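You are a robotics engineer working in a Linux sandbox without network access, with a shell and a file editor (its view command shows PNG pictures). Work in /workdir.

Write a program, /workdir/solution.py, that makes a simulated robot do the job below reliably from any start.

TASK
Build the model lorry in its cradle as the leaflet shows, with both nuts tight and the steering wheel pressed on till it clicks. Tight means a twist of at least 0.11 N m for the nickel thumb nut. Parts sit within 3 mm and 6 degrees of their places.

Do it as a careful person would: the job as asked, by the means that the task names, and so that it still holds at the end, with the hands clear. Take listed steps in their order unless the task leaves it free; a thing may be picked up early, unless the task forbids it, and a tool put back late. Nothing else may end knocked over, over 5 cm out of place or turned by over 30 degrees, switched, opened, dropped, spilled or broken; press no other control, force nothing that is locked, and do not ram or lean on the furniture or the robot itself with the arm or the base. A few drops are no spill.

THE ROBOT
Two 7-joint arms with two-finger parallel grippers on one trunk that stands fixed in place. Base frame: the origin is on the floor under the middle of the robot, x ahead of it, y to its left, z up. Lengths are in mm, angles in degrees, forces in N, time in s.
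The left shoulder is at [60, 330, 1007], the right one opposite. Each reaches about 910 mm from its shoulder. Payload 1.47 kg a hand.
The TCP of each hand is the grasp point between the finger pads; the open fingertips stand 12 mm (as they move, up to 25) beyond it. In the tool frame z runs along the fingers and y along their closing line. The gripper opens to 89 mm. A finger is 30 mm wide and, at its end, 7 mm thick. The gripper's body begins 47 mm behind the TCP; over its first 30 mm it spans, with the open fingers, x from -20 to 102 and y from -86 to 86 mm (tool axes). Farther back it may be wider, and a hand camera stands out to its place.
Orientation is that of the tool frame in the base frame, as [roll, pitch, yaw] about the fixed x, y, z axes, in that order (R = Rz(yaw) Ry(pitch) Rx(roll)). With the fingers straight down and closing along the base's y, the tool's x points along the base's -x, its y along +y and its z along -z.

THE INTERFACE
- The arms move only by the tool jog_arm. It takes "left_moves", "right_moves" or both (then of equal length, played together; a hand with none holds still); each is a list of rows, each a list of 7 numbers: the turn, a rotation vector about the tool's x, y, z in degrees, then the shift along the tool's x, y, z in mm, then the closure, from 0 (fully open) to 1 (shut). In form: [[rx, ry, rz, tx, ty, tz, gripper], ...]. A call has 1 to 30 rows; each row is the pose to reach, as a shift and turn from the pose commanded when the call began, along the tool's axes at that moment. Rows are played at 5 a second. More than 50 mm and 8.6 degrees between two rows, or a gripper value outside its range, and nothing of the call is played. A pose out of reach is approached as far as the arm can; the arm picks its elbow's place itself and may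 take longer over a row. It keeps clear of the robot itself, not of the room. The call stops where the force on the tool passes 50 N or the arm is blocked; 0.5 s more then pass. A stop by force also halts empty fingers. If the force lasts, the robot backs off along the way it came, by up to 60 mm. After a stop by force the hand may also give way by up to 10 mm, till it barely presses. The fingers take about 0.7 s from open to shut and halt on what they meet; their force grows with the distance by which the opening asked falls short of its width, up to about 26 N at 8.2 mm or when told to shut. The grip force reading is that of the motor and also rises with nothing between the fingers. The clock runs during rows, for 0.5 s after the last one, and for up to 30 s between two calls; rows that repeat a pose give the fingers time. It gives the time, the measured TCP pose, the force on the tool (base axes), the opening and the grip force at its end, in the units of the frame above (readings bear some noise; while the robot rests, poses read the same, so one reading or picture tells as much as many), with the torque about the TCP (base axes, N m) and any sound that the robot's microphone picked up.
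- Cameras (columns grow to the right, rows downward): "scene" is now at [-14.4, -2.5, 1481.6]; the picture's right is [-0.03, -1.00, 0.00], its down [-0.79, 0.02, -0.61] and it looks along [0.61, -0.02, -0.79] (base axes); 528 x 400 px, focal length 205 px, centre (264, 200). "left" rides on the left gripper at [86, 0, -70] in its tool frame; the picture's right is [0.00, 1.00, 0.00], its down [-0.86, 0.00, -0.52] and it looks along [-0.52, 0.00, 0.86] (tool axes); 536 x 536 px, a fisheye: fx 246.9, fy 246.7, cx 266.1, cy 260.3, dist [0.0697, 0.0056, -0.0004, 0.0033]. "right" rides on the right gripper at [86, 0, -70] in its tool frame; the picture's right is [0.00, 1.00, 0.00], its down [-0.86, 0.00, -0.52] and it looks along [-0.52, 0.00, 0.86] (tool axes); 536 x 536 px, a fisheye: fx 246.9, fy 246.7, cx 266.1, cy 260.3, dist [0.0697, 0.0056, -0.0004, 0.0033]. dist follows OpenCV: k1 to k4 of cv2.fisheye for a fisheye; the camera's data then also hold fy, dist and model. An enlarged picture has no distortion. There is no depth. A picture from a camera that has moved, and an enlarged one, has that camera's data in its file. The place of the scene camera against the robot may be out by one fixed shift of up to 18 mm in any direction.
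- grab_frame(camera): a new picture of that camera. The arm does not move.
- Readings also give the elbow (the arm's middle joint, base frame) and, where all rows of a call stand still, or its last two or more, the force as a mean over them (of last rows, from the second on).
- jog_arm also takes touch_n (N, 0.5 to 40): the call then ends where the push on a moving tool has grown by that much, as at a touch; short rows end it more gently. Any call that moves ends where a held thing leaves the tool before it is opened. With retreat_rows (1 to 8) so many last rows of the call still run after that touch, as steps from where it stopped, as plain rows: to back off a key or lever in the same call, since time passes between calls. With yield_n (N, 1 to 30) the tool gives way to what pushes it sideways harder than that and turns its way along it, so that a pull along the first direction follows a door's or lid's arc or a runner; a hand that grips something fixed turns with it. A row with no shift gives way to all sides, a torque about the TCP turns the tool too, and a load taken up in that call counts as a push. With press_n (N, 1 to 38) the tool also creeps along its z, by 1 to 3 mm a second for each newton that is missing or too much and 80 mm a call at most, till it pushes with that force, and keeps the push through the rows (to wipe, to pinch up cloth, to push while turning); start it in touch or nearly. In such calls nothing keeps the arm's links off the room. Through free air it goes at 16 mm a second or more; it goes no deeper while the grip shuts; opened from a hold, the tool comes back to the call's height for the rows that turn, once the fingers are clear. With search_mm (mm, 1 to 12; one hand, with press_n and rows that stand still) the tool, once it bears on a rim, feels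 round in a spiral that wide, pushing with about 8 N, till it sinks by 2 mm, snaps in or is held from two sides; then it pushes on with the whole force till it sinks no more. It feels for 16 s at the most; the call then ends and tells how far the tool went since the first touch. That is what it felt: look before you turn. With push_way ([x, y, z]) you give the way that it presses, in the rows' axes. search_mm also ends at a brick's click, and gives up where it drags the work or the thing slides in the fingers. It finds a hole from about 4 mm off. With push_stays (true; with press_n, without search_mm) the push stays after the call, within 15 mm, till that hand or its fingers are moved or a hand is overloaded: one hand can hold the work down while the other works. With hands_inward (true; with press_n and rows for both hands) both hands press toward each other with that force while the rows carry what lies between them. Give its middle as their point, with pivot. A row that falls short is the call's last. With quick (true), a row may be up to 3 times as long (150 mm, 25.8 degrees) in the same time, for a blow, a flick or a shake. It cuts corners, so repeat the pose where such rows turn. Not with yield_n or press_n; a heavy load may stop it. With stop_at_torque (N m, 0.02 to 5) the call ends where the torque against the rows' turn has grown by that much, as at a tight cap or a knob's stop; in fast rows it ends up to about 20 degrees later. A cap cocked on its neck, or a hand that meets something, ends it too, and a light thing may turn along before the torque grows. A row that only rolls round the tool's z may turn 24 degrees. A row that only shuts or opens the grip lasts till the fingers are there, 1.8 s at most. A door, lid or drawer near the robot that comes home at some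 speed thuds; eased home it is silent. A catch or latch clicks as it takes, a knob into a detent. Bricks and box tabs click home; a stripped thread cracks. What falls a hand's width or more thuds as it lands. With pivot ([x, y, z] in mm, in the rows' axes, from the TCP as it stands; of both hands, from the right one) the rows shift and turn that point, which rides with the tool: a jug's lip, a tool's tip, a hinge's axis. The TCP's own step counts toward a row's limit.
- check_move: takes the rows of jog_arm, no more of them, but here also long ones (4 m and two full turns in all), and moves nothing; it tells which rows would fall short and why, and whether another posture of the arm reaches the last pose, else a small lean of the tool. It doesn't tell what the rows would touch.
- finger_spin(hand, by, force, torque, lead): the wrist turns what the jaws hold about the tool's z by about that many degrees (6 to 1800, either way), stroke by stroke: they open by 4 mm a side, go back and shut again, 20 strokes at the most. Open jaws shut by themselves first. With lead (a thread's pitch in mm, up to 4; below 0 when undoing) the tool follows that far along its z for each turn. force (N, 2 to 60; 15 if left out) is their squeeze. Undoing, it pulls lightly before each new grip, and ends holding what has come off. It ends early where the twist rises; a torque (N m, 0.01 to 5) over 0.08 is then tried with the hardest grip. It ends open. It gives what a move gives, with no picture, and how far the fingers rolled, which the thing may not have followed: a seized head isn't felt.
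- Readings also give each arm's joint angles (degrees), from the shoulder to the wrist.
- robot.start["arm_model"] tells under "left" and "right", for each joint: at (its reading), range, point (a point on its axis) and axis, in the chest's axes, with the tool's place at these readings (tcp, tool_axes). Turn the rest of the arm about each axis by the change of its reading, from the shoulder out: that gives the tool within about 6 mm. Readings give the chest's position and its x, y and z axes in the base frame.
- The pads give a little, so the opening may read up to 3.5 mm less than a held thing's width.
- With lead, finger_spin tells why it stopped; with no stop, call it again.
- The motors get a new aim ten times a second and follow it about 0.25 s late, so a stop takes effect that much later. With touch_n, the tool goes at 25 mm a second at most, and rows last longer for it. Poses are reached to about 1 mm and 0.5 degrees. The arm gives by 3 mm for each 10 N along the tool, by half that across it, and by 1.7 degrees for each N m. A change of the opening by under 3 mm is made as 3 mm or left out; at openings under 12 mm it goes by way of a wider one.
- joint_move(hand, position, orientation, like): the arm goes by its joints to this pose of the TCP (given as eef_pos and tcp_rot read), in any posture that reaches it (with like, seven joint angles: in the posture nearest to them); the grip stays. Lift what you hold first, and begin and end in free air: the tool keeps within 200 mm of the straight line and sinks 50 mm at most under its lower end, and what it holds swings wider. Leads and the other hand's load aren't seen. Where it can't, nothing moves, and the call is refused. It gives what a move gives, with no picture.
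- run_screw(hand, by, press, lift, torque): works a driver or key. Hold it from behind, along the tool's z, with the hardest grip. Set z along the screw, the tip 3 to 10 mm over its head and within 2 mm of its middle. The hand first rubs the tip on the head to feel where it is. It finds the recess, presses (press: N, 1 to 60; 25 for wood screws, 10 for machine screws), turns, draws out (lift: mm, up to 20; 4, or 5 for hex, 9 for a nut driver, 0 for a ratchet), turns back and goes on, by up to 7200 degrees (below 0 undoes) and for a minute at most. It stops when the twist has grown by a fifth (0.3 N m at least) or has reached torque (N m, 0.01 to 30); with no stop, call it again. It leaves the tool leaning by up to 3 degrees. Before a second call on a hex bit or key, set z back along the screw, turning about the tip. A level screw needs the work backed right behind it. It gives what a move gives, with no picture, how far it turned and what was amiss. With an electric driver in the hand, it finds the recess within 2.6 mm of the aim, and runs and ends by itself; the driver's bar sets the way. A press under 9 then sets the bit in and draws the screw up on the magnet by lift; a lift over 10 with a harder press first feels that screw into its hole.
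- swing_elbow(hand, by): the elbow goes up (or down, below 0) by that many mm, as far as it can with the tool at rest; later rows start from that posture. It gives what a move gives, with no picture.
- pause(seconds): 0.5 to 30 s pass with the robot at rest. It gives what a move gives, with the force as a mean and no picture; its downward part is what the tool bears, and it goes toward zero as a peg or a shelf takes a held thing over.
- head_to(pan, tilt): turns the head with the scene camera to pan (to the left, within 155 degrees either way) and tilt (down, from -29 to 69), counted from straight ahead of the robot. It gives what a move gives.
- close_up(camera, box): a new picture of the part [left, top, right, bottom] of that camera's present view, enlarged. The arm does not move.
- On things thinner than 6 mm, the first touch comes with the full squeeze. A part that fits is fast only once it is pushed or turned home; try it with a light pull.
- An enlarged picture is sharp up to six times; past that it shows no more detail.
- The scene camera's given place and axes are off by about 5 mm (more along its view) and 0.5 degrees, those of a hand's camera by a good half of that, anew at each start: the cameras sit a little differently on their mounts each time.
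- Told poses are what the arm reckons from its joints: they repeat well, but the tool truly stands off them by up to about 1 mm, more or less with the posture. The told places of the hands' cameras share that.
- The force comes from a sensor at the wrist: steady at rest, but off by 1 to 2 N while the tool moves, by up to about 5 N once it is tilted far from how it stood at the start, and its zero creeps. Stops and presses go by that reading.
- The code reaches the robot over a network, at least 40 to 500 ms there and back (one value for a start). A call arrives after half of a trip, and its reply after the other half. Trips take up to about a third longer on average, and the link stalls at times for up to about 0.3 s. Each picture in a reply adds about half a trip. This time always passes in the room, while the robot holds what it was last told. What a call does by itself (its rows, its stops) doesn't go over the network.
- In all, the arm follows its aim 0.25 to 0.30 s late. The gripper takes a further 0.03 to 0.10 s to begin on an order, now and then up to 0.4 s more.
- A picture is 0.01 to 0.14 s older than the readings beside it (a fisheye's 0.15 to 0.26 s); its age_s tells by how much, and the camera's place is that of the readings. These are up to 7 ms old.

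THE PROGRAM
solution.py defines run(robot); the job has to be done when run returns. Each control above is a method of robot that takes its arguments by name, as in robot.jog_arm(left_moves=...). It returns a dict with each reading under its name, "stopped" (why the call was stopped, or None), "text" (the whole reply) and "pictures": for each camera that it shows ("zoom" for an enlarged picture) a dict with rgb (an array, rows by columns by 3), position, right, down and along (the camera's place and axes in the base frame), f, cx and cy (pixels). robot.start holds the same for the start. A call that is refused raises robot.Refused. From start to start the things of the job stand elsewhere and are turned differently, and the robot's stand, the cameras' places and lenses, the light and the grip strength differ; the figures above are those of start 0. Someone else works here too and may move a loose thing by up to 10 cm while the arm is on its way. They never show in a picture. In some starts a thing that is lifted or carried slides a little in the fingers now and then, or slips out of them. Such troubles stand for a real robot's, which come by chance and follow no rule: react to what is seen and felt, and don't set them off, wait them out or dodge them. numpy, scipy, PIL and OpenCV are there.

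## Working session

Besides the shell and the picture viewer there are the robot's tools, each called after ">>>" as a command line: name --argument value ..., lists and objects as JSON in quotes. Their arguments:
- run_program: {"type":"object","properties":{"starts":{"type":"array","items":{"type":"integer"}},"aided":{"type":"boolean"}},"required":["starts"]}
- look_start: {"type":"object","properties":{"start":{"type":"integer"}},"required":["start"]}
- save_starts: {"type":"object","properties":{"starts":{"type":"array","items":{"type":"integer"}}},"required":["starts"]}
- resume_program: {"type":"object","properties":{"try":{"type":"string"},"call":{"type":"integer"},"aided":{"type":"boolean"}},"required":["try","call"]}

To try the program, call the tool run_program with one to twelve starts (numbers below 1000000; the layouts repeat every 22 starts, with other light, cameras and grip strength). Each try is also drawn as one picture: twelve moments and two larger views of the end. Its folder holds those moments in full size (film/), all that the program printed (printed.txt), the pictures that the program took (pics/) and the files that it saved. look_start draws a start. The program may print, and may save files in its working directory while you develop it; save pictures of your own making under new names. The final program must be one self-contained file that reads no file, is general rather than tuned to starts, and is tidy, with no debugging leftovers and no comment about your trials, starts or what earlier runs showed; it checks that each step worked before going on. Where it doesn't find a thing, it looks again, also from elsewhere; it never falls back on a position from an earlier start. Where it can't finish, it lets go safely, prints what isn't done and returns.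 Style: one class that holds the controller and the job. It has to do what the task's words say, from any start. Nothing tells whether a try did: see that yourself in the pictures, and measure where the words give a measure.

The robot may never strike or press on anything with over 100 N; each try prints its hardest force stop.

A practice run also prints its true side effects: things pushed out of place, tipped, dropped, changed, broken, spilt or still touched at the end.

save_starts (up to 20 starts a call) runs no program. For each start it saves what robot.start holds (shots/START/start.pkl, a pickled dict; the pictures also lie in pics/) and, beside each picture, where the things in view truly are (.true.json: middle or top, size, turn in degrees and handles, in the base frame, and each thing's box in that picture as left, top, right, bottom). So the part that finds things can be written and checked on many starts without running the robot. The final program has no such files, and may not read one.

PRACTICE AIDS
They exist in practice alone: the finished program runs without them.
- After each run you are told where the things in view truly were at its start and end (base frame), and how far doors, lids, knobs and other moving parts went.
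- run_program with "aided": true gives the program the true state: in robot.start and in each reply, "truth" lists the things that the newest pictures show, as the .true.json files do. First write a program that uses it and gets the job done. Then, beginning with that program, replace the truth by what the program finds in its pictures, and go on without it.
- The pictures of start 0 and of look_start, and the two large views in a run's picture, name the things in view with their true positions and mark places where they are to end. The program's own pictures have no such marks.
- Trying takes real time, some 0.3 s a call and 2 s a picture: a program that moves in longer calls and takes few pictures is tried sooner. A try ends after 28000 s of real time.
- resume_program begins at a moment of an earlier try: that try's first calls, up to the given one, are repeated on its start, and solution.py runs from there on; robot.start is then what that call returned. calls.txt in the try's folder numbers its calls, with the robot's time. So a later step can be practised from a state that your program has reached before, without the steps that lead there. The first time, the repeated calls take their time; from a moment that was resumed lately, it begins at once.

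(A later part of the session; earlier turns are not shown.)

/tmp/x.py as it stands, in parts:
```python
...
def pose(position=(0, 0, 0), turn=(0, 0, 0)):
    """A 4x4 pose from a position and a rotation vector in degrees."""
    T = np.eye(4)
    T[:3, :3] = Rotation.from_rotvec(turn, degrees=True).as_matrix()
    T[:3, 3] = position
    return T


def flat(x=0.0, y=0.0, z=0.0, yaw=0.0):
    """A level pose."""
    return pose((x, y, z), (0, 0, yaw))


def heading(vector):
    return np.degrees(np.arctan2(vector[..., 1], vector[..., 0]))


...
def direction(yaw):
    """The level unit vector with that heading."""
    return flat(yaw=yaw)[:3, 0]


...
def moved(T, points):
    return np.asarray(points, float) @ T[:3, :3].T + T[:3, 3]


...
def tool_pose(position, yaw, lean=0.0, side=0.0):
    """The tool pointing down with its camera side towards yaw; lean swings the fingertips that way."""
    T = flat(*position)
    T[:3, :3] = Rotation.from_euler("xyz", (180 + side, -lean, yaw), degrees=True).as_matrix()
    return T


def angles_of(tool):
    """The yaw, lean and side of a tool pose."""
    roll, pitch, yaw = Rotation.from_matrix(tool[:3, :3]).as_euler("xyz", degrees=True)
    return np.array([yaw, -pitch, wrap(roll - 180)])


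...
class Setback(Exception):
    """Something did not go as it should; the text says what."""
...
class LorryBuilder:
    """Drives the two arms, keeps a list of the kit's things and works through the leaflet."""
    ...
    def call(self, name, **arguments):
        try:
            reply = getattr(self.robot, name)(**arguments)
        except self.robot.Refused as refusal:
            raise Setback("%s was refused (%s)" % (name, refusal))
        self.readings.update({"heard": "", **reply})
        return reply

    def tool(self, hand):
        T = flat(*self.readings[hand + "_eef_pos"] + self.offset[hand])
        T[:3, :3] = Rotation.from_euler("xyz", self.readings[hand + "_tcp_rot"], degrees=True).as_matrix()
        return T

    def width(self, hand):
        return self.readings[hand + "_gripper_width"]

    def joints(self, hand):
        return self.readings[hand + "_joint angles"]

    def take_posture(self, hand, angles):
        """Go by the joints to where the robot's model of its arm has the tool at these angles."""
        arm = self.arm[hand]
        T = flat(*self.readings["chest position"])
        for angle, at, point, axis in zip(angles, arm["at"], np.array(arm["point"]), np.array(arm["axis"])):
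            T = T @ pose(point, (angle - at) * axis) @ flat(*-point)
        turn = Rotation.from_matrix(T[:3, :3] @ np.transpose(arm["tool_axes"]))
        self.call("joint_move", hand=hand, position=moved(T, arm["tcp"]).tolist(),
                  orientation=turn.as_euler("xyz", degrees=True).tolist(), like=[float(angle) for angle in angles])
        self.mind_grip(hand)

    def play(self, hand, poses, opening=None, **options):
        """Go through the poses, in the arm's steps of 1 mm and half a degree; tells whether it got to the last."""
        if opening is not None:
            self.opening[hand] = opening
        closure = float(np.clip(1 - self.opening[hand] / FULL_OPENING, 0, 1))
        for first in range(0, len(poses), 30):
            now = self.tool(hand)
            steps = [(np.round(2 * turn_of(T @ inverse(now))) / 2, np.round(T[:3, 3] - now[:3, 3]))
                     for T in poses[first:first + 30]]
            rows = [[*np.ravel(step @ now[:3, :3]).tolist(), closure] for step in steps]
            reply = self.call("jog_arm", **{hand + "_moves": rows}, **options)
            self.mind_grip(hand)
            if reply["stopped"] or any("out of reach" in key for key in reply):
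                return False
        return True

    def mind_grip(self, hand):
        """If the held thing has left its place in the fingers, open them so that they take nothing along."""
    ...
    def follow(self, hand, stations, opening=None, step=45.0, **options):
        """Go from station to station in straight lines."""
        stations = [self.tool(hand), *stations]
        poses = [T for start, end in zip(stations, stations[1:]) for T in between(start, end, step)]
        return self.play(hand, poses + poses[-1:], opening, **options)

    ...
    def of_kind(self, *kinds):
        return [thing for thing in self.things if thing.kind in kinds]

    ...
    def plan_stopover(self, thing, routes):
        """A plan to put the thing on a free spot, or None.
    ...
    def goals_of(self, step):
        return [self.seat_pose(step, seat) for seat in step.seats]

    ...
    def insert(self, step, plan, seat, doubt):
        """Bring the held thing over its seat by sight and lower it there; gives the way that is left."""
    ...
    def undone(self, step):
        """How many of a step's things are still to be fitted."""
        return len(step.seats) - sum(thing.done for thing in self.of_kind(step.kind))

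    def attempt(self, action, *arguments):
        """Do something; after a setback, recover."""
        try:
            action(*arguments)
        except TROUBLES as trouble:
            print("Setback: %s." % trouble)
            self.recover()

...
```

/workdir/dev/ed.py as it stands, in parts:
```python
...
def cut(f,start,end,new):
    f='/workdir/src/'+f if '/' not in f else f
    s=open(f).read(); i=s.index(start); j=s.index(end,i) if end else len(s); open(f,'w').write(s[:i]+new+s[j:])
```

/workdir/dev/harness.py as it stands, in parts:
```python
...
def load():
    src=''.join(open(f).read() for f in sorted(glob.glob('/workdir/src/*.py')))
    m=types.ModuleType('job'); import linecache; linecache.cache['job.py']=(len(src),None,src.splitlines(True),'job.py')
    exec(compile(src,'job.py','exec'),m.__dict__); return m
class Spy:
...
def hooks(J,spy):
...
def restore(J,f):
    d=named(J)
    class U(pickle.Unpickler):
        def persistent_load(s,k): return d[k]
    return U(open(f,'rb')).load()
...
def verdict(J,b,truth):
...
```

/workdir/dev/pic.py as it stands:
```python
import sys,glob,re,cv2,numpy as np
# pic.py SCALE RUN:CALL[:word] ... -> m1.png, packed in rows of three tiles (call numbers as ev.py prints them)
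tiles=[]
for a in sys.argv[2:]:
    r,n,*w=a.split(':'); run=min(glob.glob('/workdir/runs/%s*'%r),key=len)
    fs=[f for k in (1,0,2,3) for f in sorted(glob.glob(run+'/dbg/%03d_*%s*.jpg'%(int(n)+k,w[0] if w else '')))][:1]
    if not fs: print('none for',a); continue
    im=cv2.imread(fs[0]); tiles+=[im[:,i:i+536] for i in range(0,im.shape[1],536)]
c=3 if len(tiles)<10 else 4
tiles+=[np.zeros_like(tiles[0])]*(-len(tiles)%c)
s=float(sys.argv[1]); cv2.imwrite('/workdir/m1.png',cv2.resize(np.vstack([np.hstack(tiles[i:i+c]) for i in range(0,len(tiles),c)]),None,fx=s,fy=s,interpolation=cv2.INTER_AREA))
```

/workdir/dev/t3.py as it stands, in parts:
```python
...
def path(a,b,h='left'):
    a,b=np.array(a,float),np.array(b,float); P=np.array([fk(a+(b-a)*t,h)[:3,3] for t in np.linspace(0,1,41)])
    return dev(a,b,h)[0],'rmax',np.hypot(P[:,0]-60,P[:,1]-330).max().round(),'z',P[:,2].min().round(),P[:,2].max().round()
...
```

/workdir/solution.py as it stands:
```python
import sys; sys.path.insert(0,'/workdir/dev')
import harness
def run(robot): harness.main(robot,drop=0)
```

```bash
cd /workdir; sed -n 60,140p dev/harness.py; cat > /tmp/fk.py <<'E'
import sys,pickle,glob,numpy as np
sys.path.insert(0,'/workdir/dev')
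import harness
J=harness.load()
st=pickle.load(open(sorted(glob.glob('/workdir/shots/*/start.pkl'))[0],'rb'))
def fk(hand,angles,upto=7):
    arm=st['arm_model'][hand]
    T=J.flat(*st['chest position']); pts=[]
    for angle,at,point,axis in zip(angles,arm['at'],np.array(arm['point']),np.array(arm['axis'])):
        pts.append(J.moved(T,point))
        T=T@J.pose(point,(angle-at)*axis)@J.flat(*-point)
    R=T[:3,:3]@np.transpose(arm['tool_axes'])
    return J.moved(T,arm['tcp']),R,pts
if __name__=='__main__':
    print(st['arm_model']['left']['range'],st['arm_model']['right']['range'])
    a=np.array([55,76,-70,23,-132,-91,78.]); 
    print(J.SENSE)
    facing=np.clip(J.SENSE['left']*J.heading(np.array([505-60,-27-330,0])),-60,45)
    b=np.array([facing,-38,0,145,-132,0,78])
    for t in np.linspace(0,1,11):
        q=a+(b-a)*t; p,R,pts=fk('left',q); print(np.round(q),np.round(p),np.round(R[:,2],2),'elbow',np.round(pts[3]),'wrist',np.round(pts[5]))
E
python3 /tmp/fk.py
```

```text
        def persistent_id(s,o): return ids.get(id(o))
    P(open(f,'wb')).dump(obj)
def restore(J,f):
    d=named(J)
    class U(pickle.Unpickler):
        def persistent_load(s,k): return d[k]
    return U(open(f,'rb')).load()
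def upgrade(J,b):
    for k,v in dict(weak_finds=[],failed_holds=[],searches=0,likely_poses=[],vain_searches=0).items(): vars(b).setdefault(k,v)
    vars(b).setdefault('mount',{h:J.CAMERA_MOUNT for h in J.HANDS})
    for v in b.lens.values():
        if 'tone' not in vars(v): v.tone=J.tone_of(v.rgb); v.mask=None
    for t in b.things: vars(t).setdefault('untouched',True)
    if 'arm' not in vars(b): b.arm=pickle.load(open(sorted(glob.glob('/workdir/shots/*/start.pkl'))[0],'rb'))['arm_model']
def inject(J,b,spy,p,seed):
    """dev: open the jaws at a random moment of a carry, on the move"""
    rng=np.random.default_rng(seed); call=b.call; st={}
    def wrapped(name,**k):
        if b.held is None: st.clear()
        elif name=='jog_arm' and len(k)==1:
            (key,rows),=k.items(); hand=key[:-6]
            if 'left' not in st: st['left']=int(rng.choice([rng.integers(0,3),rng.integers(3,24)],p=[.25,.75])) if rng.random()<p(b.held) else 10**6
            n=st['left']; st['left']-=len(rows)
            if n<len(rows):
                w=b.width(hand); rows=[list(r) for r in rows[:min(n+2,29)]]; rows+=[list(rows[-1])]
                for r in rows[n:]: r[6]=max(1-max(w+9,14)/89,0)
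                call(name,**{key:rows}); r=call(name,**{key:[[0]*6+[k[key][0][6]]]*2}); th=b.held; st['left']=10**6
                spy.log('INJECT',th.kind.name,'height',J.moved(b.tool(hand)@J.inverse(th.grip),th.kind.shape.corners)[:,2].min().round()-740,'w',b.width(hand))
                if b.width(hand)<w-1 or b.width(hand)<0.5: return {**r,'stopped':'the held thing left the tool'}
                return {**r,'stopped':None} if len(rows)>=len(k[key]) else {**r,'stopped':'injected stop'}
        return call(name,**k)
    b.call=wrapped
def main(robot,run=None,call=0,then=None,drop=0):
    import traceback
    J=load(); spy=Spy(robot); hooks(J,spy); extra=None
    if run:
        st,extra=restore(J,min(glob.glob('/workdir/runs/%s*/state_%03d.pkl'%(run,call)),key=len))
        b=J.LorryBuilder.__new__(J.LorryBuilder); vars(b).update(st); b.robot=spy; spy.n=call
        upgrade(J,b)
    else: b=J.LorryBuilder(spy)
    def CHECK(loc={}):
        save(J,({k:v for k,v in vars(b).items() if k!='robot' and not callable(v)},{k:v for k,v in loc.items() if k in('step','plan','seat')}),'state_%03d.pkl'%spy.n)
    J.CHECK=CHECK; spy.b=b; log=J.LOG; row=[0,0]
    def LOG(*a):
        log(*a)
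        if a[0]=='SETBACK':
            if not isinstance(a[1],J.Setback): log(traceback.format_exc()); print('EXC inside',repr(a[1])[:200])
            n=sum(t.done for t in b.things); row[:]=[row[0]+1 if n==row[1] else 1,n]
            if row[0]>7: raise RuntimeError('stuck')
    J.LOG=LOG
    class Fresh:
        def __contains__(s,i): return not any(i==id(t) for t in located)
    located=[]; fresh=Fresh(); loc=J.locate
    J.locate=lambda *a: (located.append(loc(*a)),located[-1])[1]
    if drop: inject(J,b,spy,lambda th:drop if th.score!=th.score or id(th) in fresh else drop/5,int.from_bytes(os.urandom(4),"little"))
    try: then(J,b,types.SimpleNamespace(**extra)) if then else b.run()
    except Exception as e: spy.log(traceback.format_exc()); print('EXC',repr(e)[:200])
    else:
        if not then: print(verdict(J,b,spy.grab_frame(camera='scene').get('truth') or []))
NOM={'wheel set':(None,769),'chassis':([(0,0)],789),'load bed':([(-48,0)],798),'nut':([(-74,0),(-22,0)],800),'end board':([(4.15,0),(-100.15,0)],809),
 'side board':([(-48,26.2),(-48,-26.2)],809),'seat':([(19,0)],798),'bonnet':([(70,0)],800),'radiator':([(95,0)],802),'steering':([(38,0)],811.5),'roof':([(29.9,0)],838),'cream cab':([(29.9,0)],808)}
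def verdict(J,b,truth):
    ch=[t for t in truth if 'chassis' in t['name']]
    if not ch: return 'TRUTH no chassis'
    F=J.flat(*ch[0]['centre'][:2],0,ch[0]['yaw']); yaw=J.yaw_of(b.cradle.pose); F=J.flat(*ch[0]['centre'][:2],0,yaw+J.wrap(ch[0]['yaw']-yaw,180)*0.6); out=[]; n=0
    for t in truth:
        for k,(pl,z) in NOM.items():
            if k in t['name'] and 'centre' in t:
                p=J.moved(J.inverse(F),t['centre']); d=min(np.hypot(p[0]-x,p[1]-y) for x,y in pl or [(a,0) for a in J.AXLES]); n+=1
                if d>2.6 or abs(p[2]-z)>0.7 or (t.get('tilt',0)>4 and k!='wheel set' and t.get('tilt')<176): out.append('%s off %.1f z %+.0f tilt %s'%(k,d,p[2]-z,t.get('tilt')))
                break
    return 'TRUTH %d things: %s'%(n,'; '.join(out) or 'all within 2.6 mm')
[[-175.0, 175.0], [-116.0, 118.0], [-175.0, 175.0], [-3.0, 181.0], [-175.0, 175.0], [-95.0, 178.0], [-175.0, 175.0]] [[-175.0, 175.0], [-116.0, 118.0], [-175.0, 175.0], [-3.0, 181.0], [-175.0, 175.0], [-95.0, 178.0], [-175.0, 175.0]]
{'left': -1, 'right': 1}
[  55.   76.  -70.   23. -132.  -91.   78.] [503. -27. 884.] [ 0.23  0.22 -0.95] elbow [ 266.  122. 1061.] wrist [ 509. -123. 1123.]
[  53.   65.  -63.   35. -132.  -82.   78.] [548. -18. 939.] [ 0.27  0.   -0.96] elbow [ 262.  137. 1111.] wrist [ 548.  -48. 1195.]
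[  52.   53.  -56.   47. -132.  -73.   78.] [577.  -5. 987.] [ 0.33 -0.19 -0.92] elbow [ 250.  159. 1159.] wrist [ 565.   27. 1243.]
[  50.   42.  -49.   60. -132.  -64.   78.] [ 591.    7. 1027.] [ 0.39 -0.34 -0.85] elbow [ 232.  186. 1203.] wrist [ 563.   91. 1270.]
[  48.   30.  -42.   72. -132.  -55.   78.] [ 589.   14. 1060.] [ 0.45 -0.46 -0.77] elbow [ 207.  217. 1240.] wrist [ 546.  138. 1283.]
[  47.   19.  -35.   84. -132.  -46.   78.] [ 573.   14. 1088.] [ 0.5  -0.54 -0.68] elbow [ 175.  251. 1270.] wrist [ 515.  167. 1288.]
[  45.    8.  -28.   96. -132.  -36.   78.] [ 542.   10. 1111.] [ 0.54 -0.59 -0.59] elbow [ 137.  287. 1291.] wrist [ 472.  182. 1290.]
[  44.   -4.  -21.  108. -132.  -27.   78.] [ 501.    4. 1129.] [ 0.58 -0.63 -0.52] elbow [  94.  323. 1303.] wrist [ 418.  188. 1290.]
[  42.  -15.  -14.  121. -132.  -18.   78.] [ 452.    0. 1138.] [ 0.63 -0.64 -0.44] elbow [  48.  358. 1303.] wrist [ 356.  190. 1284.]
[  40.  -27.   -7.  133. -132.   -9.   78.] [ 404.    3. 1137.] [ 0.68 -0.63 -0.37] elbow [  -0.  390. 1292.] wrist [ 289.  192. 1270.]
[  39.  -38.    0.  145. -132.    0.   78.] [ 362.   15. 1124.] [ 0.75 -0.6  -0.29] elbow [ -48.  417. 1270.] wrist [ 225.  198. 1244.]
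```

```bash
cd /workdir; cat > /workdir/dev/exp_flip.py <<'E'
import sys; sys.path.insert(0,'/workdir/dev')
import harness, numpy as np
def then(J,b,x):
    h='left'
    def go(q,tag=''):
        try: b.take_posture(h,q); print(tag,'ok',np.round(q),np.round(b.joints(h)),b.tool(h)[:3,3].round()); return True
        except J.Setback as e: print(tag,'REFUSED',np.round(q),e); return False
    def walk(q,n):
        a=np.array(b.joints(h))
        for t in np.linspace(0,1,n+1)[1:]:
            if not go(a+(np.array(q)-a)*t,'walk'): return
    b.park('right')
    go((39,-38,0,145,0,0,0)); go((39,-38,0,145,-132,0,78))
    for q in ([55,76,-70,23,-132,-80,78.],[55,76,-70,23,-132,-91,78.]):
        walk(q,3)
        if not go((39,-38,0,145,-132,0,78),'DIRECT'): walk((39,-38,0,145,-132,0,78),3)
def run(robot):
    J=harness.load(); spy=harness.Spy(robot); harness.hooks(J,spy); J.CHECK=lambda *a:0
    b=J.LorryBuilder(spy)
    import types
    b.cradle=types.SimpleNamespace(pose=J.flat(0,0,740)); 
    def park(hand):
        T=b.tool(hand); b.follow(hand,[J.tool_pose((*(b.shoulder[hand]+300*J.direction(-60))[:2],1100),-60)])
    b.park=park
    then(J,b,None)
E
printf "import sys; sys.path.insert(0,'/workdir/dev')\nfrom exp_flip import run\n" > solution.py
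```

```text
(no output)
```

>>> run_program --starts '[6003]' --aided true

```text
start 6003: the program ran to its end; ended at 31 s after 11 calls; force stops 0; side effects: none; picture: runs/074_start6003/film.png
truly, at the start (base frame, mm): wheel set middle [284.0, 177.0, 759.0], turned -52.0 degrees; wheel set middle [328.0, 116.0, 759.0], turned -42.0 degrees; wheel set middle [432.0, 327.0, 759.0], turned 1.0 degrees; lorry chassis middle [479.0, 45.0, 767.0], turned 134.0 degrees; brass radiator middle [484.0, 163.0, 757.0], turned -148.0 degrees; teal bonnet middle [433.0, 193.0, 755.0], turned 44.0 degrees; red seat middle [474.0, 227.0, 753.0], turned -50.0 degrees; cream cab middle [655.0, 163.0, 769.0], turned -83.0 degrees; teal cab roof middle [581.0, 252.0, 747.0], turned -131.0 degrees; load bed middle [665.0, -201.0, 753.0], turned -78.0 degrees; side board middle [730.0, -69.0, 758.0], turned -66.0 degrees; side board middle [763.0, -54.0, 758.0], turned -66.0 degrees; end board middle [796.0, -40.0, 758.0], turned -66.0 degrees; end board middle [829.0, -25.0, 758.0], turned -66.0 degrees; steering wheel middle [692.0, 112.0, 744.0], turned -104.0 degrees; nickel thumb nut middle [558.0, -113.0, 745.0], turned -155.0 degrees
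truly, at the end (base frame, mm): wheel set middle [284.0, 177.0, 759.0], turned -52.0 degrees; wheel set middle [328.0, 116.0, 759.0], turned -42.0 degrees; wheel set middle [432.0, 327.0, 759.0], turned 1.0 degrees; lorry chassis middle [479.0, 45.0, 767.0], turned 134.0 degrees; brass radiator middle [484.0, 163.0, 757.0], turned -148.0 degrees; teal bonnet middle [433.0, 193.0, 755.0], turned 44.0 degrees; red seat middle [474.0, 227.0, 753.0], turned -50.0 degrees; cream cab middle [655.0, 163.0, 769.0], turned -83.0 degrees; teal cab roof middle [581.0, 252.0, 747.0], turned -131.0 degrees; load bed middle [665.0, -201.0, 753.0], turned -78.0 degrees; side board middle [730.0, -69.0, 758.0], turned -66.0 degrees; side board middle [763.0, -54.0, 758.0], turned -66.0 degrees; end board middle [796.0, -40.0, 758.0], turned -66.0 degrees; end board middle [829.0, -25.0, 758.0], turned -66.0 degrees; steering wheel middle [692.0, 112.0, 744.0], turned -104.0 degrees; nickel thumb nut middle [558.0, -113.0, 745.0], turned -155.0 degrees
 ok [ 39 -38   0 145   0   0   0] [ 38. -38.   2. 145.   4.   0.  -3.] [ 424.   34. 1245.]
 ok [  39  -38    0  145 -132    0   78] [  42.  -38.   -2.  146. -129.    1.   73.] [ 361.   14. 1123.]
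walk ok [  46.   -0.  -25.  105. -130.  -26.   75.] [  33.   -0.  -12.  105. -129.  -26.   74.] [ 532.    4. 1130.]
walk ok [  51.   38.  -48.   64. -131.  -53.   76.] [  51.   38.  -48.   64. -131.  -53.   76.] [ 624.    3. 1049.]
walk ok [  55.   76.  -70.   23. -132.  -80.   78.] [  53.   76.  -66.   20. -136.  -80.   80.] [546. -50. 879.]
DIRECT ok [  39  -38    0  145 -132    0   78] [  41.  -38.   -2.  146. -129.    1.   74.] [ 361.   14. 1123.]
walk ok [  45.   -0.  -24.  105. -130.  -30.   75.] [  34.   -0.  -13.  105. -130.  -30.   76.] [ 515.    0. 1127.]
walk ok [  50.   38.  -47.   64. -131.  -60.   77.] [  50.   38.  -47.   64. -131.  -60.   77.] [ 591.    5. 1041.]
walk ok [  55.   76.  -70.   23. -132.  -91.   78.] [  53.   76.  -66.   20. -136.  -91.   80.] [503. -26. 884.]
DIRECT ok [  39  -38    0  145 -132    0   78] [  42.  -38.   -3.  146. -129.    2.   74.] [ 361.   14. 1124.]
```

```bash
cd /workdir; grep -l "joint_move REFUSED" runs/*/log.txt | tail; echo; for f in runs/0[4-7]*/log.txt; do grep -B1 -E "^[0-9]+ [0-9]+/[0-9]+ joint" $f | grep -E " joint" | awk -v f=$f '{print f, $0}' ; done | grep -v " w 8[0-9]\." | grep -E "\-3[6-9], " | cut -c1-220 | tail -20
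```

```text
runs/045_start10/log.txt
runs/054_start20/log.txt
runs/060_start120/log.txt
runs/061_start134/log.txt
runs/064_start229/log.txt
runs/073_start6003/log.txt

runs/064_start229/log.txt 461 792/1018 joint r 0  [461.6, -479.3, 1107.2] [-107.5, -14.8, -101.0] w 42.1 F [-0.3, -0.2, 0.1] [-17, -38, 2, 146, 149, 1, -73]  
runs/065_start232/log.txt 792 875/2057 joint r 0  [466.9, -164.6, 1130.9] [132.2, -64.4, 81.0] w 50.8 F [-1.1, 0.7, -0.5] [26, -38, 4, 146, 120, 2, -138]  
runs/065_start232/log.txt 793 876/2061 joint r 0  [465.4, -93.3, 1245.0] [179.1, -72.8, 31.1] w 50.8 F [-1.0, 0.7, -0.4] [29, -38, 1, 145, 3, 0, -2]  
runs/065_start232/log.txt 824 904/2126 joint r 0  [464.2, -160.1, 1129.8] [133.3, -64.7, 80.6] w 55.6 F [-1.0, 0.5, -0.4] [29, -38, 2, 146, 122, 1, -140]  
runs/065_start232/log.txt 825 905/2130 joint r 0  [463.2, -90.3, 1244.4] [179.3, -73.1, 31.3] w 55.6 F [-0.3, 0.3, -0.4] [30, -38, 0, 145, -1, 0, 1]  
```

```bash
cd /workdir; python3 dev/pic.py 1 073_start6003:728 2>&1 | tail -2; ls runs/073_start6003/film
```

```text
00_0s.png
01_64s.png
02_99s.png
03_166s.png
04_234s.png
05_373s.png
06_522s.png
07_755s.png
08_882s.png
09_1088s.png
10_1277s.png
11_1515s.png
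```

```bash
cd /workdir; for r in 045_start10 054_start20 060_start120 061_start134 064_start229; do echo == $r; grep -B2 -m1 -A4 "joint_move REFUSED" runs/$r/log.txt | cut -c1-260; done; grep -B3 -E "^(792|824) " runs/065_start232/log.txt | cut -c1-200
```

```text
== 045_start10
245 329/467 jog_a r 2  [508.4, -454.8, 865.7] [179.6, 59.6, -53.2] w 20.0 F [-0.8, 0.5, -0.1] [-175, -83, 93, 59, 80, 150, -3]  
246 330/470 jog_a r 16  [502.7, -454.2, 1119.1] [179.7, 0.1, -15.4] w 20.0 F [-0.9, 0.1, 0.1] [-139, -69, 52, 88, 65, 125, -47]  
247 joint_move REFUSED it found no way there; nothing moved
SETBACK joint_move was refused (it found no way there; nothing moved)
248 332/472 jog_a r 2  [501.6, -454.4, 1149.3] [179.8, 0.1, -15.4] w 20.0 F [-0.8, 0.3, -0.1] [-140, -64, 52, 82, 64, 127, -45]  
249 332/473 jog_a r 2  [501.6, -454.4, 1149.1] [179.7, 0.1, -15.4] w 20.0 F [-0.8, 0.3, 0.0] [-140, -64, 52, 82, 64, 127, -45]  
250 334/477 jog_a r 15  [388.0, -689.3, 791.7] [-180.0, -0.1, -47.2] w 20.0 F [-0.8, 0.3, -0.1] [-158, -93, 84, 118, 90, 97, -48]  
== 054_start20
793 1032/1802 jog_a l 14  [463.6, 121.9, 1068.3] [-179.7, -0.1, -27.4] w 36.0 F [-0.4, 0.3, -0.7] [-2, 38, 61, 64, 147, -95, -158]  
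794 1033/1803 swing l 0 {'by': 400} [463.2, 121.4, 1068.6] [-179.8, -0.1, -27.4] w 36.0 F [-0.5, 0.5, -0.7] [15, 30, 23, 62, 168, -90, -172]  {'left hand out of reach, approached as far as the arm can': 'row 1'}
795 joint_move REFUSED it found no way there; nothing moved
SETBACK joint_move was refused (it found no way there; nothing moved)
796 1034/1805 jog_a l 2  [462.8, 122.1, 1092.7] [-179.5, -0.4, -27.4] w 36.0 F [-0.1, 0.6, -0.7] [20, 31, 14, 55, 172, -95, -175]  {'left hand out of reach, approached as far as the arm can': 'row 1 (row 1: joint 6, 7 at its end (1 is at the shoulder); short b
797 1035/1806 jog_a l 2  [462.7, 122.2, 1092.7] [-179.5, -0.4, -27.3] w 36.0 F [-0.1, 0.5, -0.7] [20, 31, 15, 55, 172, -95, -175]  
798 1036/1810 jog_a l 13  [394.8, -60.3, 805.8] [-179.5, -0.5, -49.3] w 36.0 F [-0.2, 0.5, -0.8] [26, 56, 46, 75, 138, -65, -153]  
== 060_start120
981 1326/1853 swing r 0 {'by': 400} [499.8, -214.0, 1069.2] [-179.8, 0.2, 14.7] w 89.0 F [-1.1, 0.5, -0.2] [-89, 15, 112, 105, -14, 81, 11]  {'right hand out of reach, approached as far as the arm can': 'row 1'}
unwinding [-89.  15. 112. 105. -14.  81.  11.]
982 joint_move REFUSED it found no way there; nothing moved
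SETBACK joint_move was refused (it found no way there; nothing moved)
983 1327/1855 jog_a r 2  [499.3, -213.6, 1099.7] [-179.8, 0.1, 14.8] w 89.0 F [-1.0, 0.4, -0.3] [-88, 14, 112, 100, -13, 86, 11]  
plan radiator ('right', 'c4.2 w36', 'tip', array([-12. ,   0. ,   5.9]), array([37.72, -0.  ,  0.  ]), array([90.77, -0.  ,  0.  ]), 'goal 0 room 20.0')
984 1328/1856 jog_a r 2  [499.2, -213.7, 1099.5] [-179.8, 0.2, 14.8] w 89.0 F [-0.8, 0.4, -0.4] [-88, 14, 112, 100, -13, 86, 11]  
== 061_start134
196 367/381 swing r 0 {'by': 400} [514.4, -358.4, 1068.9] [180.0, -0.2, -3.6] w 58.5 F [-0.1, 0.0, -1.5] [-112, 13, 116, 105, -12, 80, 10]  {'right hand out of reach, approached as far as the arm can': 'row 1'}
unwinding [-112.   13.  116.  105.  -12.   80.   10.]
197 joint_move REFUSED it found no way there; nothing moved
SETBACK joint_move was refused (it found no way there; nothing moved)
198 368/382 jog_a r 2  [514.1, -358.1, 1098.7] [179.9, -0.2, -3.6] w 58.5 F [-0.2, -0.1, -1.6] [-111, 12, 115, 100, -11, 85, 9]  
199 369/383 jog_a r 2  [514.1, -358.2, 1098.5] [180.0, -0.2, -3.6] w 58.5 F [-0.3, -0.1, -1.4] [-111, 12, 115, 100, -11, 85, 9]  
200 371/386 jog_a r 12  [562.6, -318.1, 816.4] [-180.0, -0.2, 1.1] w 57.9 F [-0.1, -0.9, -1.8] [-129, -29, 127, 119, 32, 47, -22]  
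== 064_start229
460 790/1014 jog_a r 5  [432.9, -435.5, 1000.2] [179.6, 29.8, -90.0] w 42.1 F [-1.1, 0.2, -0.5] [102, -56, -88, 90, 153, -85, -78]  
461 792/1018 joint r 0  [461.6, -479.3, 1107.2] [-107.5, -14.8, -101.0] w 42.1 F [-0.3, -0.2, 0.1] [-17, -38, 2, 146, 149, 1, -73]  
462 joint_move REFUSED it found no way there; nothing moved
SETBACK joint_move was refused (it found no way there; nothing moved)
463 793/1019 jog_a r 2  [482.3, -486.4, 1137.1] [-107.6, -14.9, -100.9] w 42.1 F [-0.7, -0.2, -0.7] [-14, -34, 0, 138, 145, -3, -71]  
464 794/1020 jog_a r 2  [482.0, -486.5, 1137.0] [-107.6, -14.8, -101.0] w 42.1 F [-0.6, -0.4, -0.5] [-14, -34, 0, 138, 145, -3, -71]  
465 796/1024 jog_a r 14  [351.0, -703.1, 836.7] [-107.7, -14.8, -131.1] w 42.1 F [0.5, -0.5, -0.3] [-55, 8, -1, 156, 168, 57, -102]  
789 874/2051 jog_a r 2  [532.4, -58.5, 808.3] [-179.5, -69.8, 35.7] w 50.8 F [-1.2, 0.8, -0.6] [-32, 77, 60, 142, -4, -68, -66]  
790 874/2054 jog_a r 12  [496.8, -75.3, 1000.8] [-179.8, -15.2, 30.1] w 50.8 F [-0.4, 0.6, -0.7] [-14, 47, 84, 84, 124, -78, -141]  
791 875/2055 jog_a r 3  [496.6, -75.9, 1040.4] [-179.8, -15.1, 30.0] w 50.8 F [-0.7, 0.7, -1.0] [-12, 46, 86, 77, 125, -84, -144]  
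792 875/2057 joint r 0  [466.9, -164.6, 1130.9] [132.2, -64.4, 81.0] w 50.8 F [-1.1, 0.7, -0.5] [26, -38, 4, 146, 120, 2, -138]  
--
821 902/2119 jog_a r 2  [527.5, -53.9, 801.7] [179.7, -70.0, 35.5] w 55.6 F [-0.9, 0.6, -0.8] [-27, 75, 57, 141, -5, -71, -62]  
822 903/2122 jog_a r 12  [494.5, -71.7, 1000.1] [-179.8, -15.1, 30.9] w 55.6 F [0.0, 0.5, -0.7] [-14, 46, 83, 84, 126, -77, -143]  
823 903/2124 jog_a r 3  [494.4, -72.4, 1040.1] [-179.8, -15.1, 30.9] w 55.6 F [-0.4, 0.5, -0.7] [-11, 45, 84, 77, 126, -83, -146]  
824 904/2126 joint r 0  [464.2, -160.1, 1129.8] [133.3, -64.7, 80.6] w 55.6 F [-1.0, 0.5, -0.4] [29, -38, 2, 146, 122, 1, -140]  
```

View /workdir/runs/073_start6003/film/11_1515s.png

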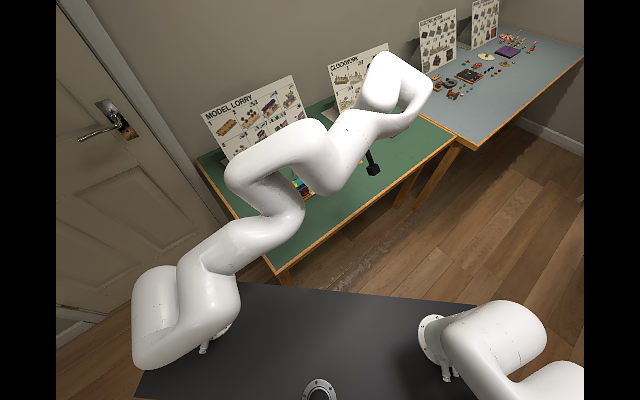

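```bash
cd /workdir; cat dev/then.sh; grep -n "^73[4-7] " runs/073_start6003/calls.txt; cat > /workdir/dev/exp_flip.py <<'E'
import numpy as np
def then(J,b,x):
    h='left'; b.readings.update(b.robot.start); b.held=None; b.opening[h]=0
    print(b.joints(h),b.tool(h)[:3,3])
    def go(q,tag=''):
        try: b.take_posture(h,q); print(tag,'ok',np.round(q),np.round(b.joints(h)),b.tool(h)[:3,3].round(),b.width(h)); return True
        except J.Setback as e: print(tag,'REFUSED',np.round(q),e); return False
    goal=np.array((39,-38,0,145,-132,0,78.))
    for i in range(5):
        a=np.array(b.joints(h))
        for t in (1,.75,.5,.25,.12):
            if go(a+(goal-a)*t,'t=%s'%t): break
        else: return
        if t==1: break
    goal=np.array((39,-38,0,145,0,0,0.))
    for i in range(5):
        a=np.array(b.joints(h))
        for t in (1,.75,.5,.25,.12):
            if go(a+(goal-a)*t,'t=%s'%t): break
        else: return
        if t==1: break
E
dev/then.sh exp_flip 073_start6003 725; cat solution.py
```

```text
#!/bin/bash
# usage: then.sh MODULE RUN CALL
printf "import sys; sys.path.insert(0,'/workdir/dev')\nimport harness,$1\ndef run(robot): harness.main(robot,'$2',$3,$1.then)\n" > /workdir/solution.py
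734:734 1492.4 s jog_arm
735:735 1499.2 s jog_arm
736:736 1502.0 s jog_arm
737:737 1503.4 s jog_arm
import sys; sys.path.insert(0,'/workdir/dev')
import harness,exp_flip
def run(robot): harness.main(robot,'073_start6003',725,exp_flip.then)
```

>>> resume_program --try "073_start6003" --call 736 --aided true

```text
start 6003: the program ran to its end; ended at 1512 s after 6 calls; force stops 0; side effects: ly steering is still touched; picture: runs/075_start6003/film.png
truly, at the start (base frame, mm): wheel set middle [284.0, 177.0, 759.0], turned -52.0 degrees; wheel set middle [328.0, 116.0, 759.0], turned -42.0 degrees; wheel set middle [432.0, 327.0, 759.0], turned 1.0 degrees; lorry chassis middle [479.0, 45.0, 767.0], turned 134.0 degrees; brass radiator middle [484.0, 163.0, 757.0], turned -148.0 degrees; teal bonnet middle [433.0, 193.0, 755.0], turned 44.0 degrees; red seat middle [474.0, 227.0, 753.0], turned -50.0 degrees; cream cab middle [655.0, 163.0, 769.0], turned -83.0 degrees; teal cab roof middle [581.0, 252.0, 747.0], turned -131.0 degrees; load bed middle [665.0, -201.0, 753.0], turned -78.0 degrees; side board middle [730.0, -69.0, 758.0], turned -66.0 degrees; side board middle [763.0, -54.0, 758.0], turned -66.0 degrees; end board middle [796.0, -40.0, 758.0], turned -66.0 degrees; end board middle [829.0, -25.0, 758.0], turned -66.0 degrees; steering wheel middle [692.0, 112.0, 744.0], turned -104.0 degrees; nickel thumb nut middle [558.0, -113.0, 745.0], turned -155.0 degrees
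truly, at the end (base frame, mm): wheel set middle [610.0, 71.0, 769.0], turned -45.0 degrees; wheel set middle [543.0, 138.0, 769.0], turned -45.0 degrees; wheel set middle [640.0, 41.0, 769.0], turned -45.0 degrees; lorry chassis middle [591.0, 89.0, 789.0], turned -45.0 degrees; brass radiator middle [524.0, 157.0, 802.0], turned -45.0 degrees; teal bonnet middle [542.0, 139.0, 800.0], turned -45.0 degrees; red seat middle [578.0, 103.0, 798.0], turned -45.0 degrees; cream cab middle [655.0, 163.0, 769.0], turned -83.0 degrees; teal cab roof middle [581.0, 252.0, 747.0], turned -131.0 degrees; load bed middle [625.0, 55.0, 798.0], turned -44.0 degrees; side board middle [643.0, 74.0, 809.0], turned -44.0 degrees; side board middle [607.0, 36.0, 809.0], turned -44.0 degrees; end board middle [588.0, 91.0, 809.0], turned -134.0 degrees; end board middle [662.0, 19.0, 809.0], turned -134.0 degrees; steering wheel middle [439.0, 23.0, 1224.0], turned 39.0 degrees; nickel thumb nut middle [643.0, 37.0, 800.0], turned -46.0 degrees
[55.1, 76.3, -70.5, 22.6, -132.3, -90.7, 77.7] [505.48 -26.28 883.67]
t=1 REFUSED [  39.  -38.    0.  145. -132.    0.   78.] joint_move was refused (it found no way there; nothing moved)
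t=0.75 REFUSED [  43.   -9.  -18.  114. -132.  -23.   78.] joint_move was refused (it found no way there; nothing moved)
t=0.5 REFUSED [  47.   19.  -35.   84. -132.  -45.   78.] joint_move was refused (it found no way there; nothing moved)
t=0.25 ok [  51.   48.  -53.   53. -132.  -68.   78.] [  52.   48.  -54.   54. -131.  -68.   77.] [ 589.    3. 1007.] 8.8
t=1 ok [  39.  -38.    0.  145. -132.    0.   78.] [  40.  -38.   -2.  146. -129.    0.   74.] [ 360.   14. 1123.] 8.8
t=1 ok [ 39. -38.   0. 145.   0.   0.   0.] [ 39. -38.  -0. 145.  -1.   0.   0.] [ 425.   35. 1244.] 8.8
```

```bash
cd /workdir; cp -r src src_v6; cat > /tmp/p1.py <<'E'
import sys; sys.path.insert(0,'/workdir/dev')
from ed import sub,cut
cut('src/5_class.py','    def take_posture(','    def play(','''    def tool_at(self, hand, angles):
        """Where the robot's model of its arm has the tool at these joint angles."""
        arm = self.arm[hand]
        T = flat(*self.readings["chest position"])
        for angle, at, point, axis in zip(angles, arm["at"], np.array(arm["point"]), np.array(arm["axis"])):
            T = T @ pose(point, (angle - at) * axis) @ flat(*-point)
        T = T @ flat(*arm["tcp"])
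        T[:3, :3] = T[:3, :3] @ np.transpose(arm["tool_axes"])
        return T

    def move_joints(self, hand, angles):
        """Go by the joints to these angles; tells whether the robot found a way there."""
        T = self.tool_at(hand, angles)
        try:
            self.call("joint_move", hand=hand, position=T[:3, 3].tolist(), like=[float(angle) for angle in angles],
                      orientation=Rotation.from_matrix(T[:3, :3]).as_euler("xyz", degrees=True).tolist())
        except Setback:
            return False
        self.mind_grip(hand)
        return True

    def take_posture(self, hand, angles):
        """Bring the joints to these angles, if need be by way of postures in between that keep the tool high."""
        for _ in range(6):
            if self.move_joints(hand, angles):
                return
            lowest = min(self.tool(hand)[2, 3], self.level + 200)
            nearer = self.joints(hand) + np.outer((0.5, 0.25, 0.12), np.subtract(angles, self.joints(hand)))
            if not any(self.move_joints(hand, part) for part in nearer if self.tool_at(hand, part)[2, 3] > lowest):
                break
        raise Setback("the %s arm finds no way to a plain posture" % hand)

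''')
E
cat dev/ed.py; python3 /tmp/p1.py; sed -n 70,112p src/5_class.py; python3 dev/build.py /tmp/x.py
```

```text
def sub(f,a,b,n=1):
    f='/workdir/src/'+f if '/' not in f else f
    s=open(f).read(); assert s.count(a)>=1,(f,a); open(f,'w').write(s.replace(a,b) if n==0 else s.replace(a,b,n))
def cut(f,start,end,new):
    f='/workdir/src/'+f if '/' not in f else f
    s=open(f).read(); i=s.index(start); j=s.index(end,i) if end else len(s); open(f,'w').write(s[:i]+new+s[j:])

    def joints(self, hand):
        return self.readings[hand + "_joint angles"]

    def tool_at(self, hand, angles):
        """Where the robot's model of its arm has the tool at these joint angles."""
        arm = self.arm[hand]
        T = flat(*self.readings["chest position"])
        for angle, at, point, axis in zip(angles, arm["at"], np.array(arm["point"]), np.array(arm["axis"])):
            T = T @ pose(point, (angle - at) * axis) @ flat(*-point)
        T = T @ flat(*arm["tcp"])
        T[:3, :3] = T[:3, :3] @ np.transpose(arm["tool_axes"])
        return T

    def move_joints(self, hand, angles):
        """Go by the joints to these angles; tells whether the robot found a way there."""
        T = self.tool_at(hand, angles)
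        try:
            self.call("joint_move", hand=hand, position=T[:3, 3].tolist(), like=[float(angle) for angle in angles],
                      orientation=Rotation.from_matrix(T[:3, :3]).as_euler("xyz", degrees=True).tolist())
        except Setback:
            return False
        self.mind_grip(hand)
        return True

    def take_posture(self, hand, angles):
        """Bring the joints to these angles, if need be by way of postures in between that keep the tool high."""
        for _ in range(6):
            if self.move_joints(hand, angles):
                return
            lowest = min(self.tool(hand)[2, 3], self.level + 200)
            nearer = self.joints(hand) + np.outer((0.5, 0.25, 0.12), np.subtract(angles, self.joints(hand)))
            if not any(self.move_joints(hand, part) for part in nearer if self.tool_at(hand, part)[2, 3] > lowest):
                break
        raise Setback("the %s arm finds no way to a plain posture" % hand)

    def play(self, hand, poses, opening=None, **options):
        """Go through the poses, in the arm's steps of 1 mm and half a degree; tells whether it got to the last."""
        if opening is not None:
            self.opening[hand] = opening
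        closure = float(np.clip(1 - self.opening[hand] / FULL_OPENING, 0, 1))
        for first in range(0, len(poses), 30):
            now = self.tool(hand)
2442 lines
```

```bash
cd /workdir; cat > /workdir/dev/exp_flip.py <<'E'
import numpy as np, harness
def then(J,b,x):
    h='left'
    step=next(s for s in J.LEAFLET if b.undone(s)); thing=b.of_kind(step.kind)[0]
    plan=b.plan(thing,b.goals_of(step))
    b.readings.update(b.robot.start); b.opening[h]=0; b.busy_hand=h
    thing.grip,thing.width,b.held=plan.grip,8.8,thing
    print(plan.hand,b.joints(h),b.tool(h)[:3,3])
    b.attempt(b.place,step,plan,step.seats[0])
    b.run()
    print(harness.verdict(J,b,b.robot.grab_frame(camera='scene').get('truth') or []))
E
dev/then.sh exp_flip 073_start6003 710; ls runs/073_start6003/state_7*; python3 dev/ev.py 073_start6003 705 727 | cut -c1-100; dev/then.sh exp_flip 073_start6003 725
```

```text
runs/073_start6003/state_710.pkl
runs/073_start6003/state_725.pkl
runs/073_start6003/state_746.pkl
712 search steering wheel []
721 locate steering wheel 0.88 [475.33 47.94 740.72] 180.0
721 sits [14.36 112.27 -59.68] [157.13 87.8 -0] aside 113.2 rise -59.7
724 placed radiator [0.7 0.7 0.68 0.63]
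724 sits [-0.07 0.16 0.07] [0.32 -0.49 0.45] aside 0.4 rise 0.2
724 sits [-0.07 0.16 0.07] [0.32 -0.49 0.45] aside 0.4 rise 0.2
724 plan steering wheel (left, c14.5 w8, tip, [6.01, -0, -9.12], [-1.76, 70, 0], [-135, -20, 0], goa
727 refit steering wheel [0.67 0.67 0.67] [1.45 -0.7 0.05] 0.01
```

>>> resume_program --try "073_start6003" --call 736 --aided true

```text
start 6003: the program ran to its end; ended at 1502 s after 0 calls; force stops 0; side effects: ly steering is still touched; picture: runs/076_start6003/film.png
truly, at the start (base frame, mm): wheel set middle [284.0, 177.0, 759.0], turned -52.0 degrees; wheel set middle [328.0, 116.0, 759.0], turned -42.0 degrees; wheel set middle [432.0, 327.0, 759.0], turned 1.0 degrees; lorry chassis middle [479.0, 45.0, 767.0], turned 134.0 degrees; brass radiator middle [484.0, 163.0, 757.0], turned -148.0 degrees; teal bonnet middle [433.0, 193.0, 755.0], turned 44.0 degrees; red seat middle [474.0, 227.0, 753.0], turned -50.0 degrees; cream cab middle [655.0, 163.0, 769.0], turned -83.0 degrees; teal cab roof middle [581.0, 252.0, 747.0], turned -131.0 degrees; load bed middle [665.0, -201.0, 753.0], turned -78.0 degrees; side board middle [730.0, -69.0, 758.0], turned -66.0 degrees; side board middle [763.0, -54.0, 758.0], turned -66.0 degrees; end board middle [796.0, -40.0, 758.0], turned -66.0 degrees; end board middle [829.0, -25.0, 758.0], turned -66.0 degrees; steering wheel middle [692.0, 112.0, 744.0], turned -104.0 degrees; nickel thumb nut middle [558.0, -113.0, 745.0], turned -155.0 degrees
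truly, at the end (base frame, mm): wheel set middle [610.0, 71.0, 769.0], turned -45.0 degrees; wheel set middle [543.0, 138.0, 769.0], turned -45.0 degrees; wheel set middle [640.0, 41.0, 769.0], turned -45.0 degrees; lorry chassis middle [591.0, 89.0, 789.0], turned -45.0 degrees; brass radiator middle [524.0, 157.0, 802.0], turned -45.0 degrees; teal bonnet middle [542.0, 139.0, 800.0], turned -45.0 degrees; red seat middle [578.0, 103.0, 798.0], turned -45.0 degrees; cream cab middle [655.0, 163.0, 769.0], turned -83.0 degrees; load bed middle [625.0, 55.0, 798.0], turned -44.0 degrees; side board middle [643.0, 74.0, 809.0], turned -44.0 degrees; side board middle [607.0, 36.0, 809.0], turned -44.0 degrees; end board middle [588.0, 91.0, 809.0], turned -134.0 degrees; end board middle [662.0, 19.0, 809.0], turned -134.0 degrees; steering wheel middle [519.0, -12.0, 867.0], turned -46.0 degrees; board holder middle [780.0, -47.0, 746.0], turned -66.0 degrees; lorry leaflet middle [777.0, 320.0, 873.0], turned -41.0 degrees
EXC AttributeError("'NoneType' object has no attribute 'grip'")
```

```bash
cd /workdir; cat > /tmp/d.py <<'E'
import sys; sys.path.insert(0,'/workdir/dev')
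import harness, numpy as np
J=harness.load(); J.LOG=print
st,extra=harness.restore(J,'runs/073_start6003/state_725.pkl')
b=J.LorryBuilder.__new__(J.LorryBuilder); vars(b).update(st)
step=next(s for s in J.LEAFLET if b.undone(s)); print(step.kind.name,[(t.kind.name,t.pose[:3,3].round(),t.done) for t in b.of_kind(step.kind)],extra)
E
python3 /tmp/d.py; grep -n "plan steering" runs/073_start6003/log.txt | tail -12 | cut -c1-200
```

```text
steering wheel [('steering wheel', array([475.,  48., 749.]), False)] {}
1300:plan steering wheel None
1301:plan steering wheel None
1302:plan steering wheel None
1303:plan steering wheel None
1304:plan steering wheel None
1305:plan steering wheel None
1306:plan steering wheel None
1307:plan steering wheel None
1308:plan steering wheel None
1309:plan steering wheel None
1310:plan steering wheel ('left', 'c14.5 w8', 'tip', array([ 6.01, -0.  , -9.12]), array([-1.76, 70.  ,  0.  ]), array([-135.,  -20.,    0.]), 'goal 3 room 20.0')
1314:plan steering wheel ('left', 'c14.5 w8', 'tip', array([ 6.01, -0.  , -9.12]), array([-1.75, 70.  ,  0.  ]), array([-135.,  -20.,    0.]), 'goal 3 room 20.0')
```

```bash
cd /workdir; cat > /workdir/dev/exp_flip.py <<'E'
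import numpy as np, harness
def then(J,b,x):
    h='left'
    step=next(s for s in J.LEAFLET if b.undone(s)); thing=b.of_kind(step.kind)[0]
    plan=b.plan_stopover(thing,[b.goals_of(step)])
    b.readings.update(b.robot.start); b.opening[h]=0; b.busy_hand=h
    thing.grip,thing.width,b.held=plan.grip,8.8,thing; thing.untouched=False
    print(plan.hand,b.joints(h),b.tool(h)[:3,3],J.angles_of(plan.goals[plan.goal]@plan.turn@plan.grip))
    b.attempt(b.set_down,plan.hand, plan.goals[plan.goal] @ plan.turn)
    b.run()
    print(harness.verdict(J,b,b.robot.grab_frame(camera='scene').get('truth') or []))
E
dev/then.sh exp_flip 073_start6003 725
```

```text
(no output)
```

>>> resume_program --try "073_start6003" --call 736 --aided true

```text
start 6003: the program ran to its end; ended at 2850 s after 530 calls; force stops 0; side effects: none; picture: runs/077_start6003/film.png
truly, at the start (base frame, mm): wheel set middle [284.0, 177.0, 759.0], turned -52.0 degrees; wheel set middle [328.0, 116.0, 759.0], turned -42.0 degrees; wheel set middle [432.0, 327.0, 759.0], turned 1.0 degrees; lorry chassis middle [479.0, 45.0, 767.0], turned 134.0 degrees; brass radiator middle [484.0, 163.0, 757.0], turned -148.0 degrees; teal bonnet middle [433.0, 193.0, 755.0], turned 44.0 degrees; red seat middle [474.0, 227.0, 753.0], turned -50.0 degrees; cream cab middle [655.0, 163.0, 769.0], turned -83.0 degrees; teal cab roof middle [581.0, 252.0, 747.0], turned -131.0 degrees; load bed middle [665.0, -201.0, 753.0], turned -78.0 degrees; side board middle [730.0, -69.0, 758.0], turned -66.0 degrees; side board middle [763.0, -54.0, 758.0], turned -66.0 degrees; end board middle [796.0, -40.0, 758.0], turned -66.0 degrees; end board middle [829.0, -25.0, 758.0], turned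 -66.0 degrees; steering wheel middle [692.0, 112.0, 744.0], turned -104.0 degrees; nickel thumb nut middle [558.0, -113.0, 745.0], turned -155.0 degrees
truly, at the end (base frame, mm): wheel set middle [610.0, 71.0, 769.0], turned -45.0 degrees; wheel set middle [544.0, 138.0, 769.0], turned -45.0 degrees; wheel set middle [640.0, 41.0, 769.0], turned -45.0 degrees; lorry chassis middle [591.0, 89.0, 789.0], turned -45.0 degrees; brass radiator middle [525.0, 157.0, 802.0], turned -45.0 degrees; teal bonnet middle [542.0, 139.0, 800.0], turned -45.0 degrees; red seat middle [578.0, 103.0, 798.0], turned -45.0 degrees; cream cab middle [570.0, 110.0, 808.0], turned 135.0 degrees; teal cab roof middle [570.0, 111.0, 838.0], turned -45.0 degrees; load bed middle [625.0, 55.0, 798.0], turned -44.0 degrees; side board middle [644.0, 74.0, 809.0], turned -44.0 degrees; side board middle [607.0, 36.0, 809.0], turned -44.0 degrees; end board middle [588.0, 92.0, 809.0], turned -134.0 degrees; end board middle [662.0, 19.0, 809.0], turned -134.0 degrees; steering wheel middle [565.0, 116.0, 812.0], turned -140.0 degrees; nickel thumb nut middle [643.0, 37.0, 800.0], turned -46.0 degrees
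truly, parts that move: door lever turns from 0 (shut) to 40 (open) degrees: -0 at the start, -0 to -0 on the way, -0 at the end
left [55.1, 76.3, -70.5, 22.6, -132.3, -90.7, 77.7] [505.48 -26.28 883.67] [-135.  -20.    0.]
Setback: the steering wheel slipped out of the fingers.
Setback: the fingers met something beside the steering wheel.
Setback: the cab slipped out of the fingers.
Setback: no cab was found.
The lorry is built.
TRUTH 16 things: all within 2.6 mm
```

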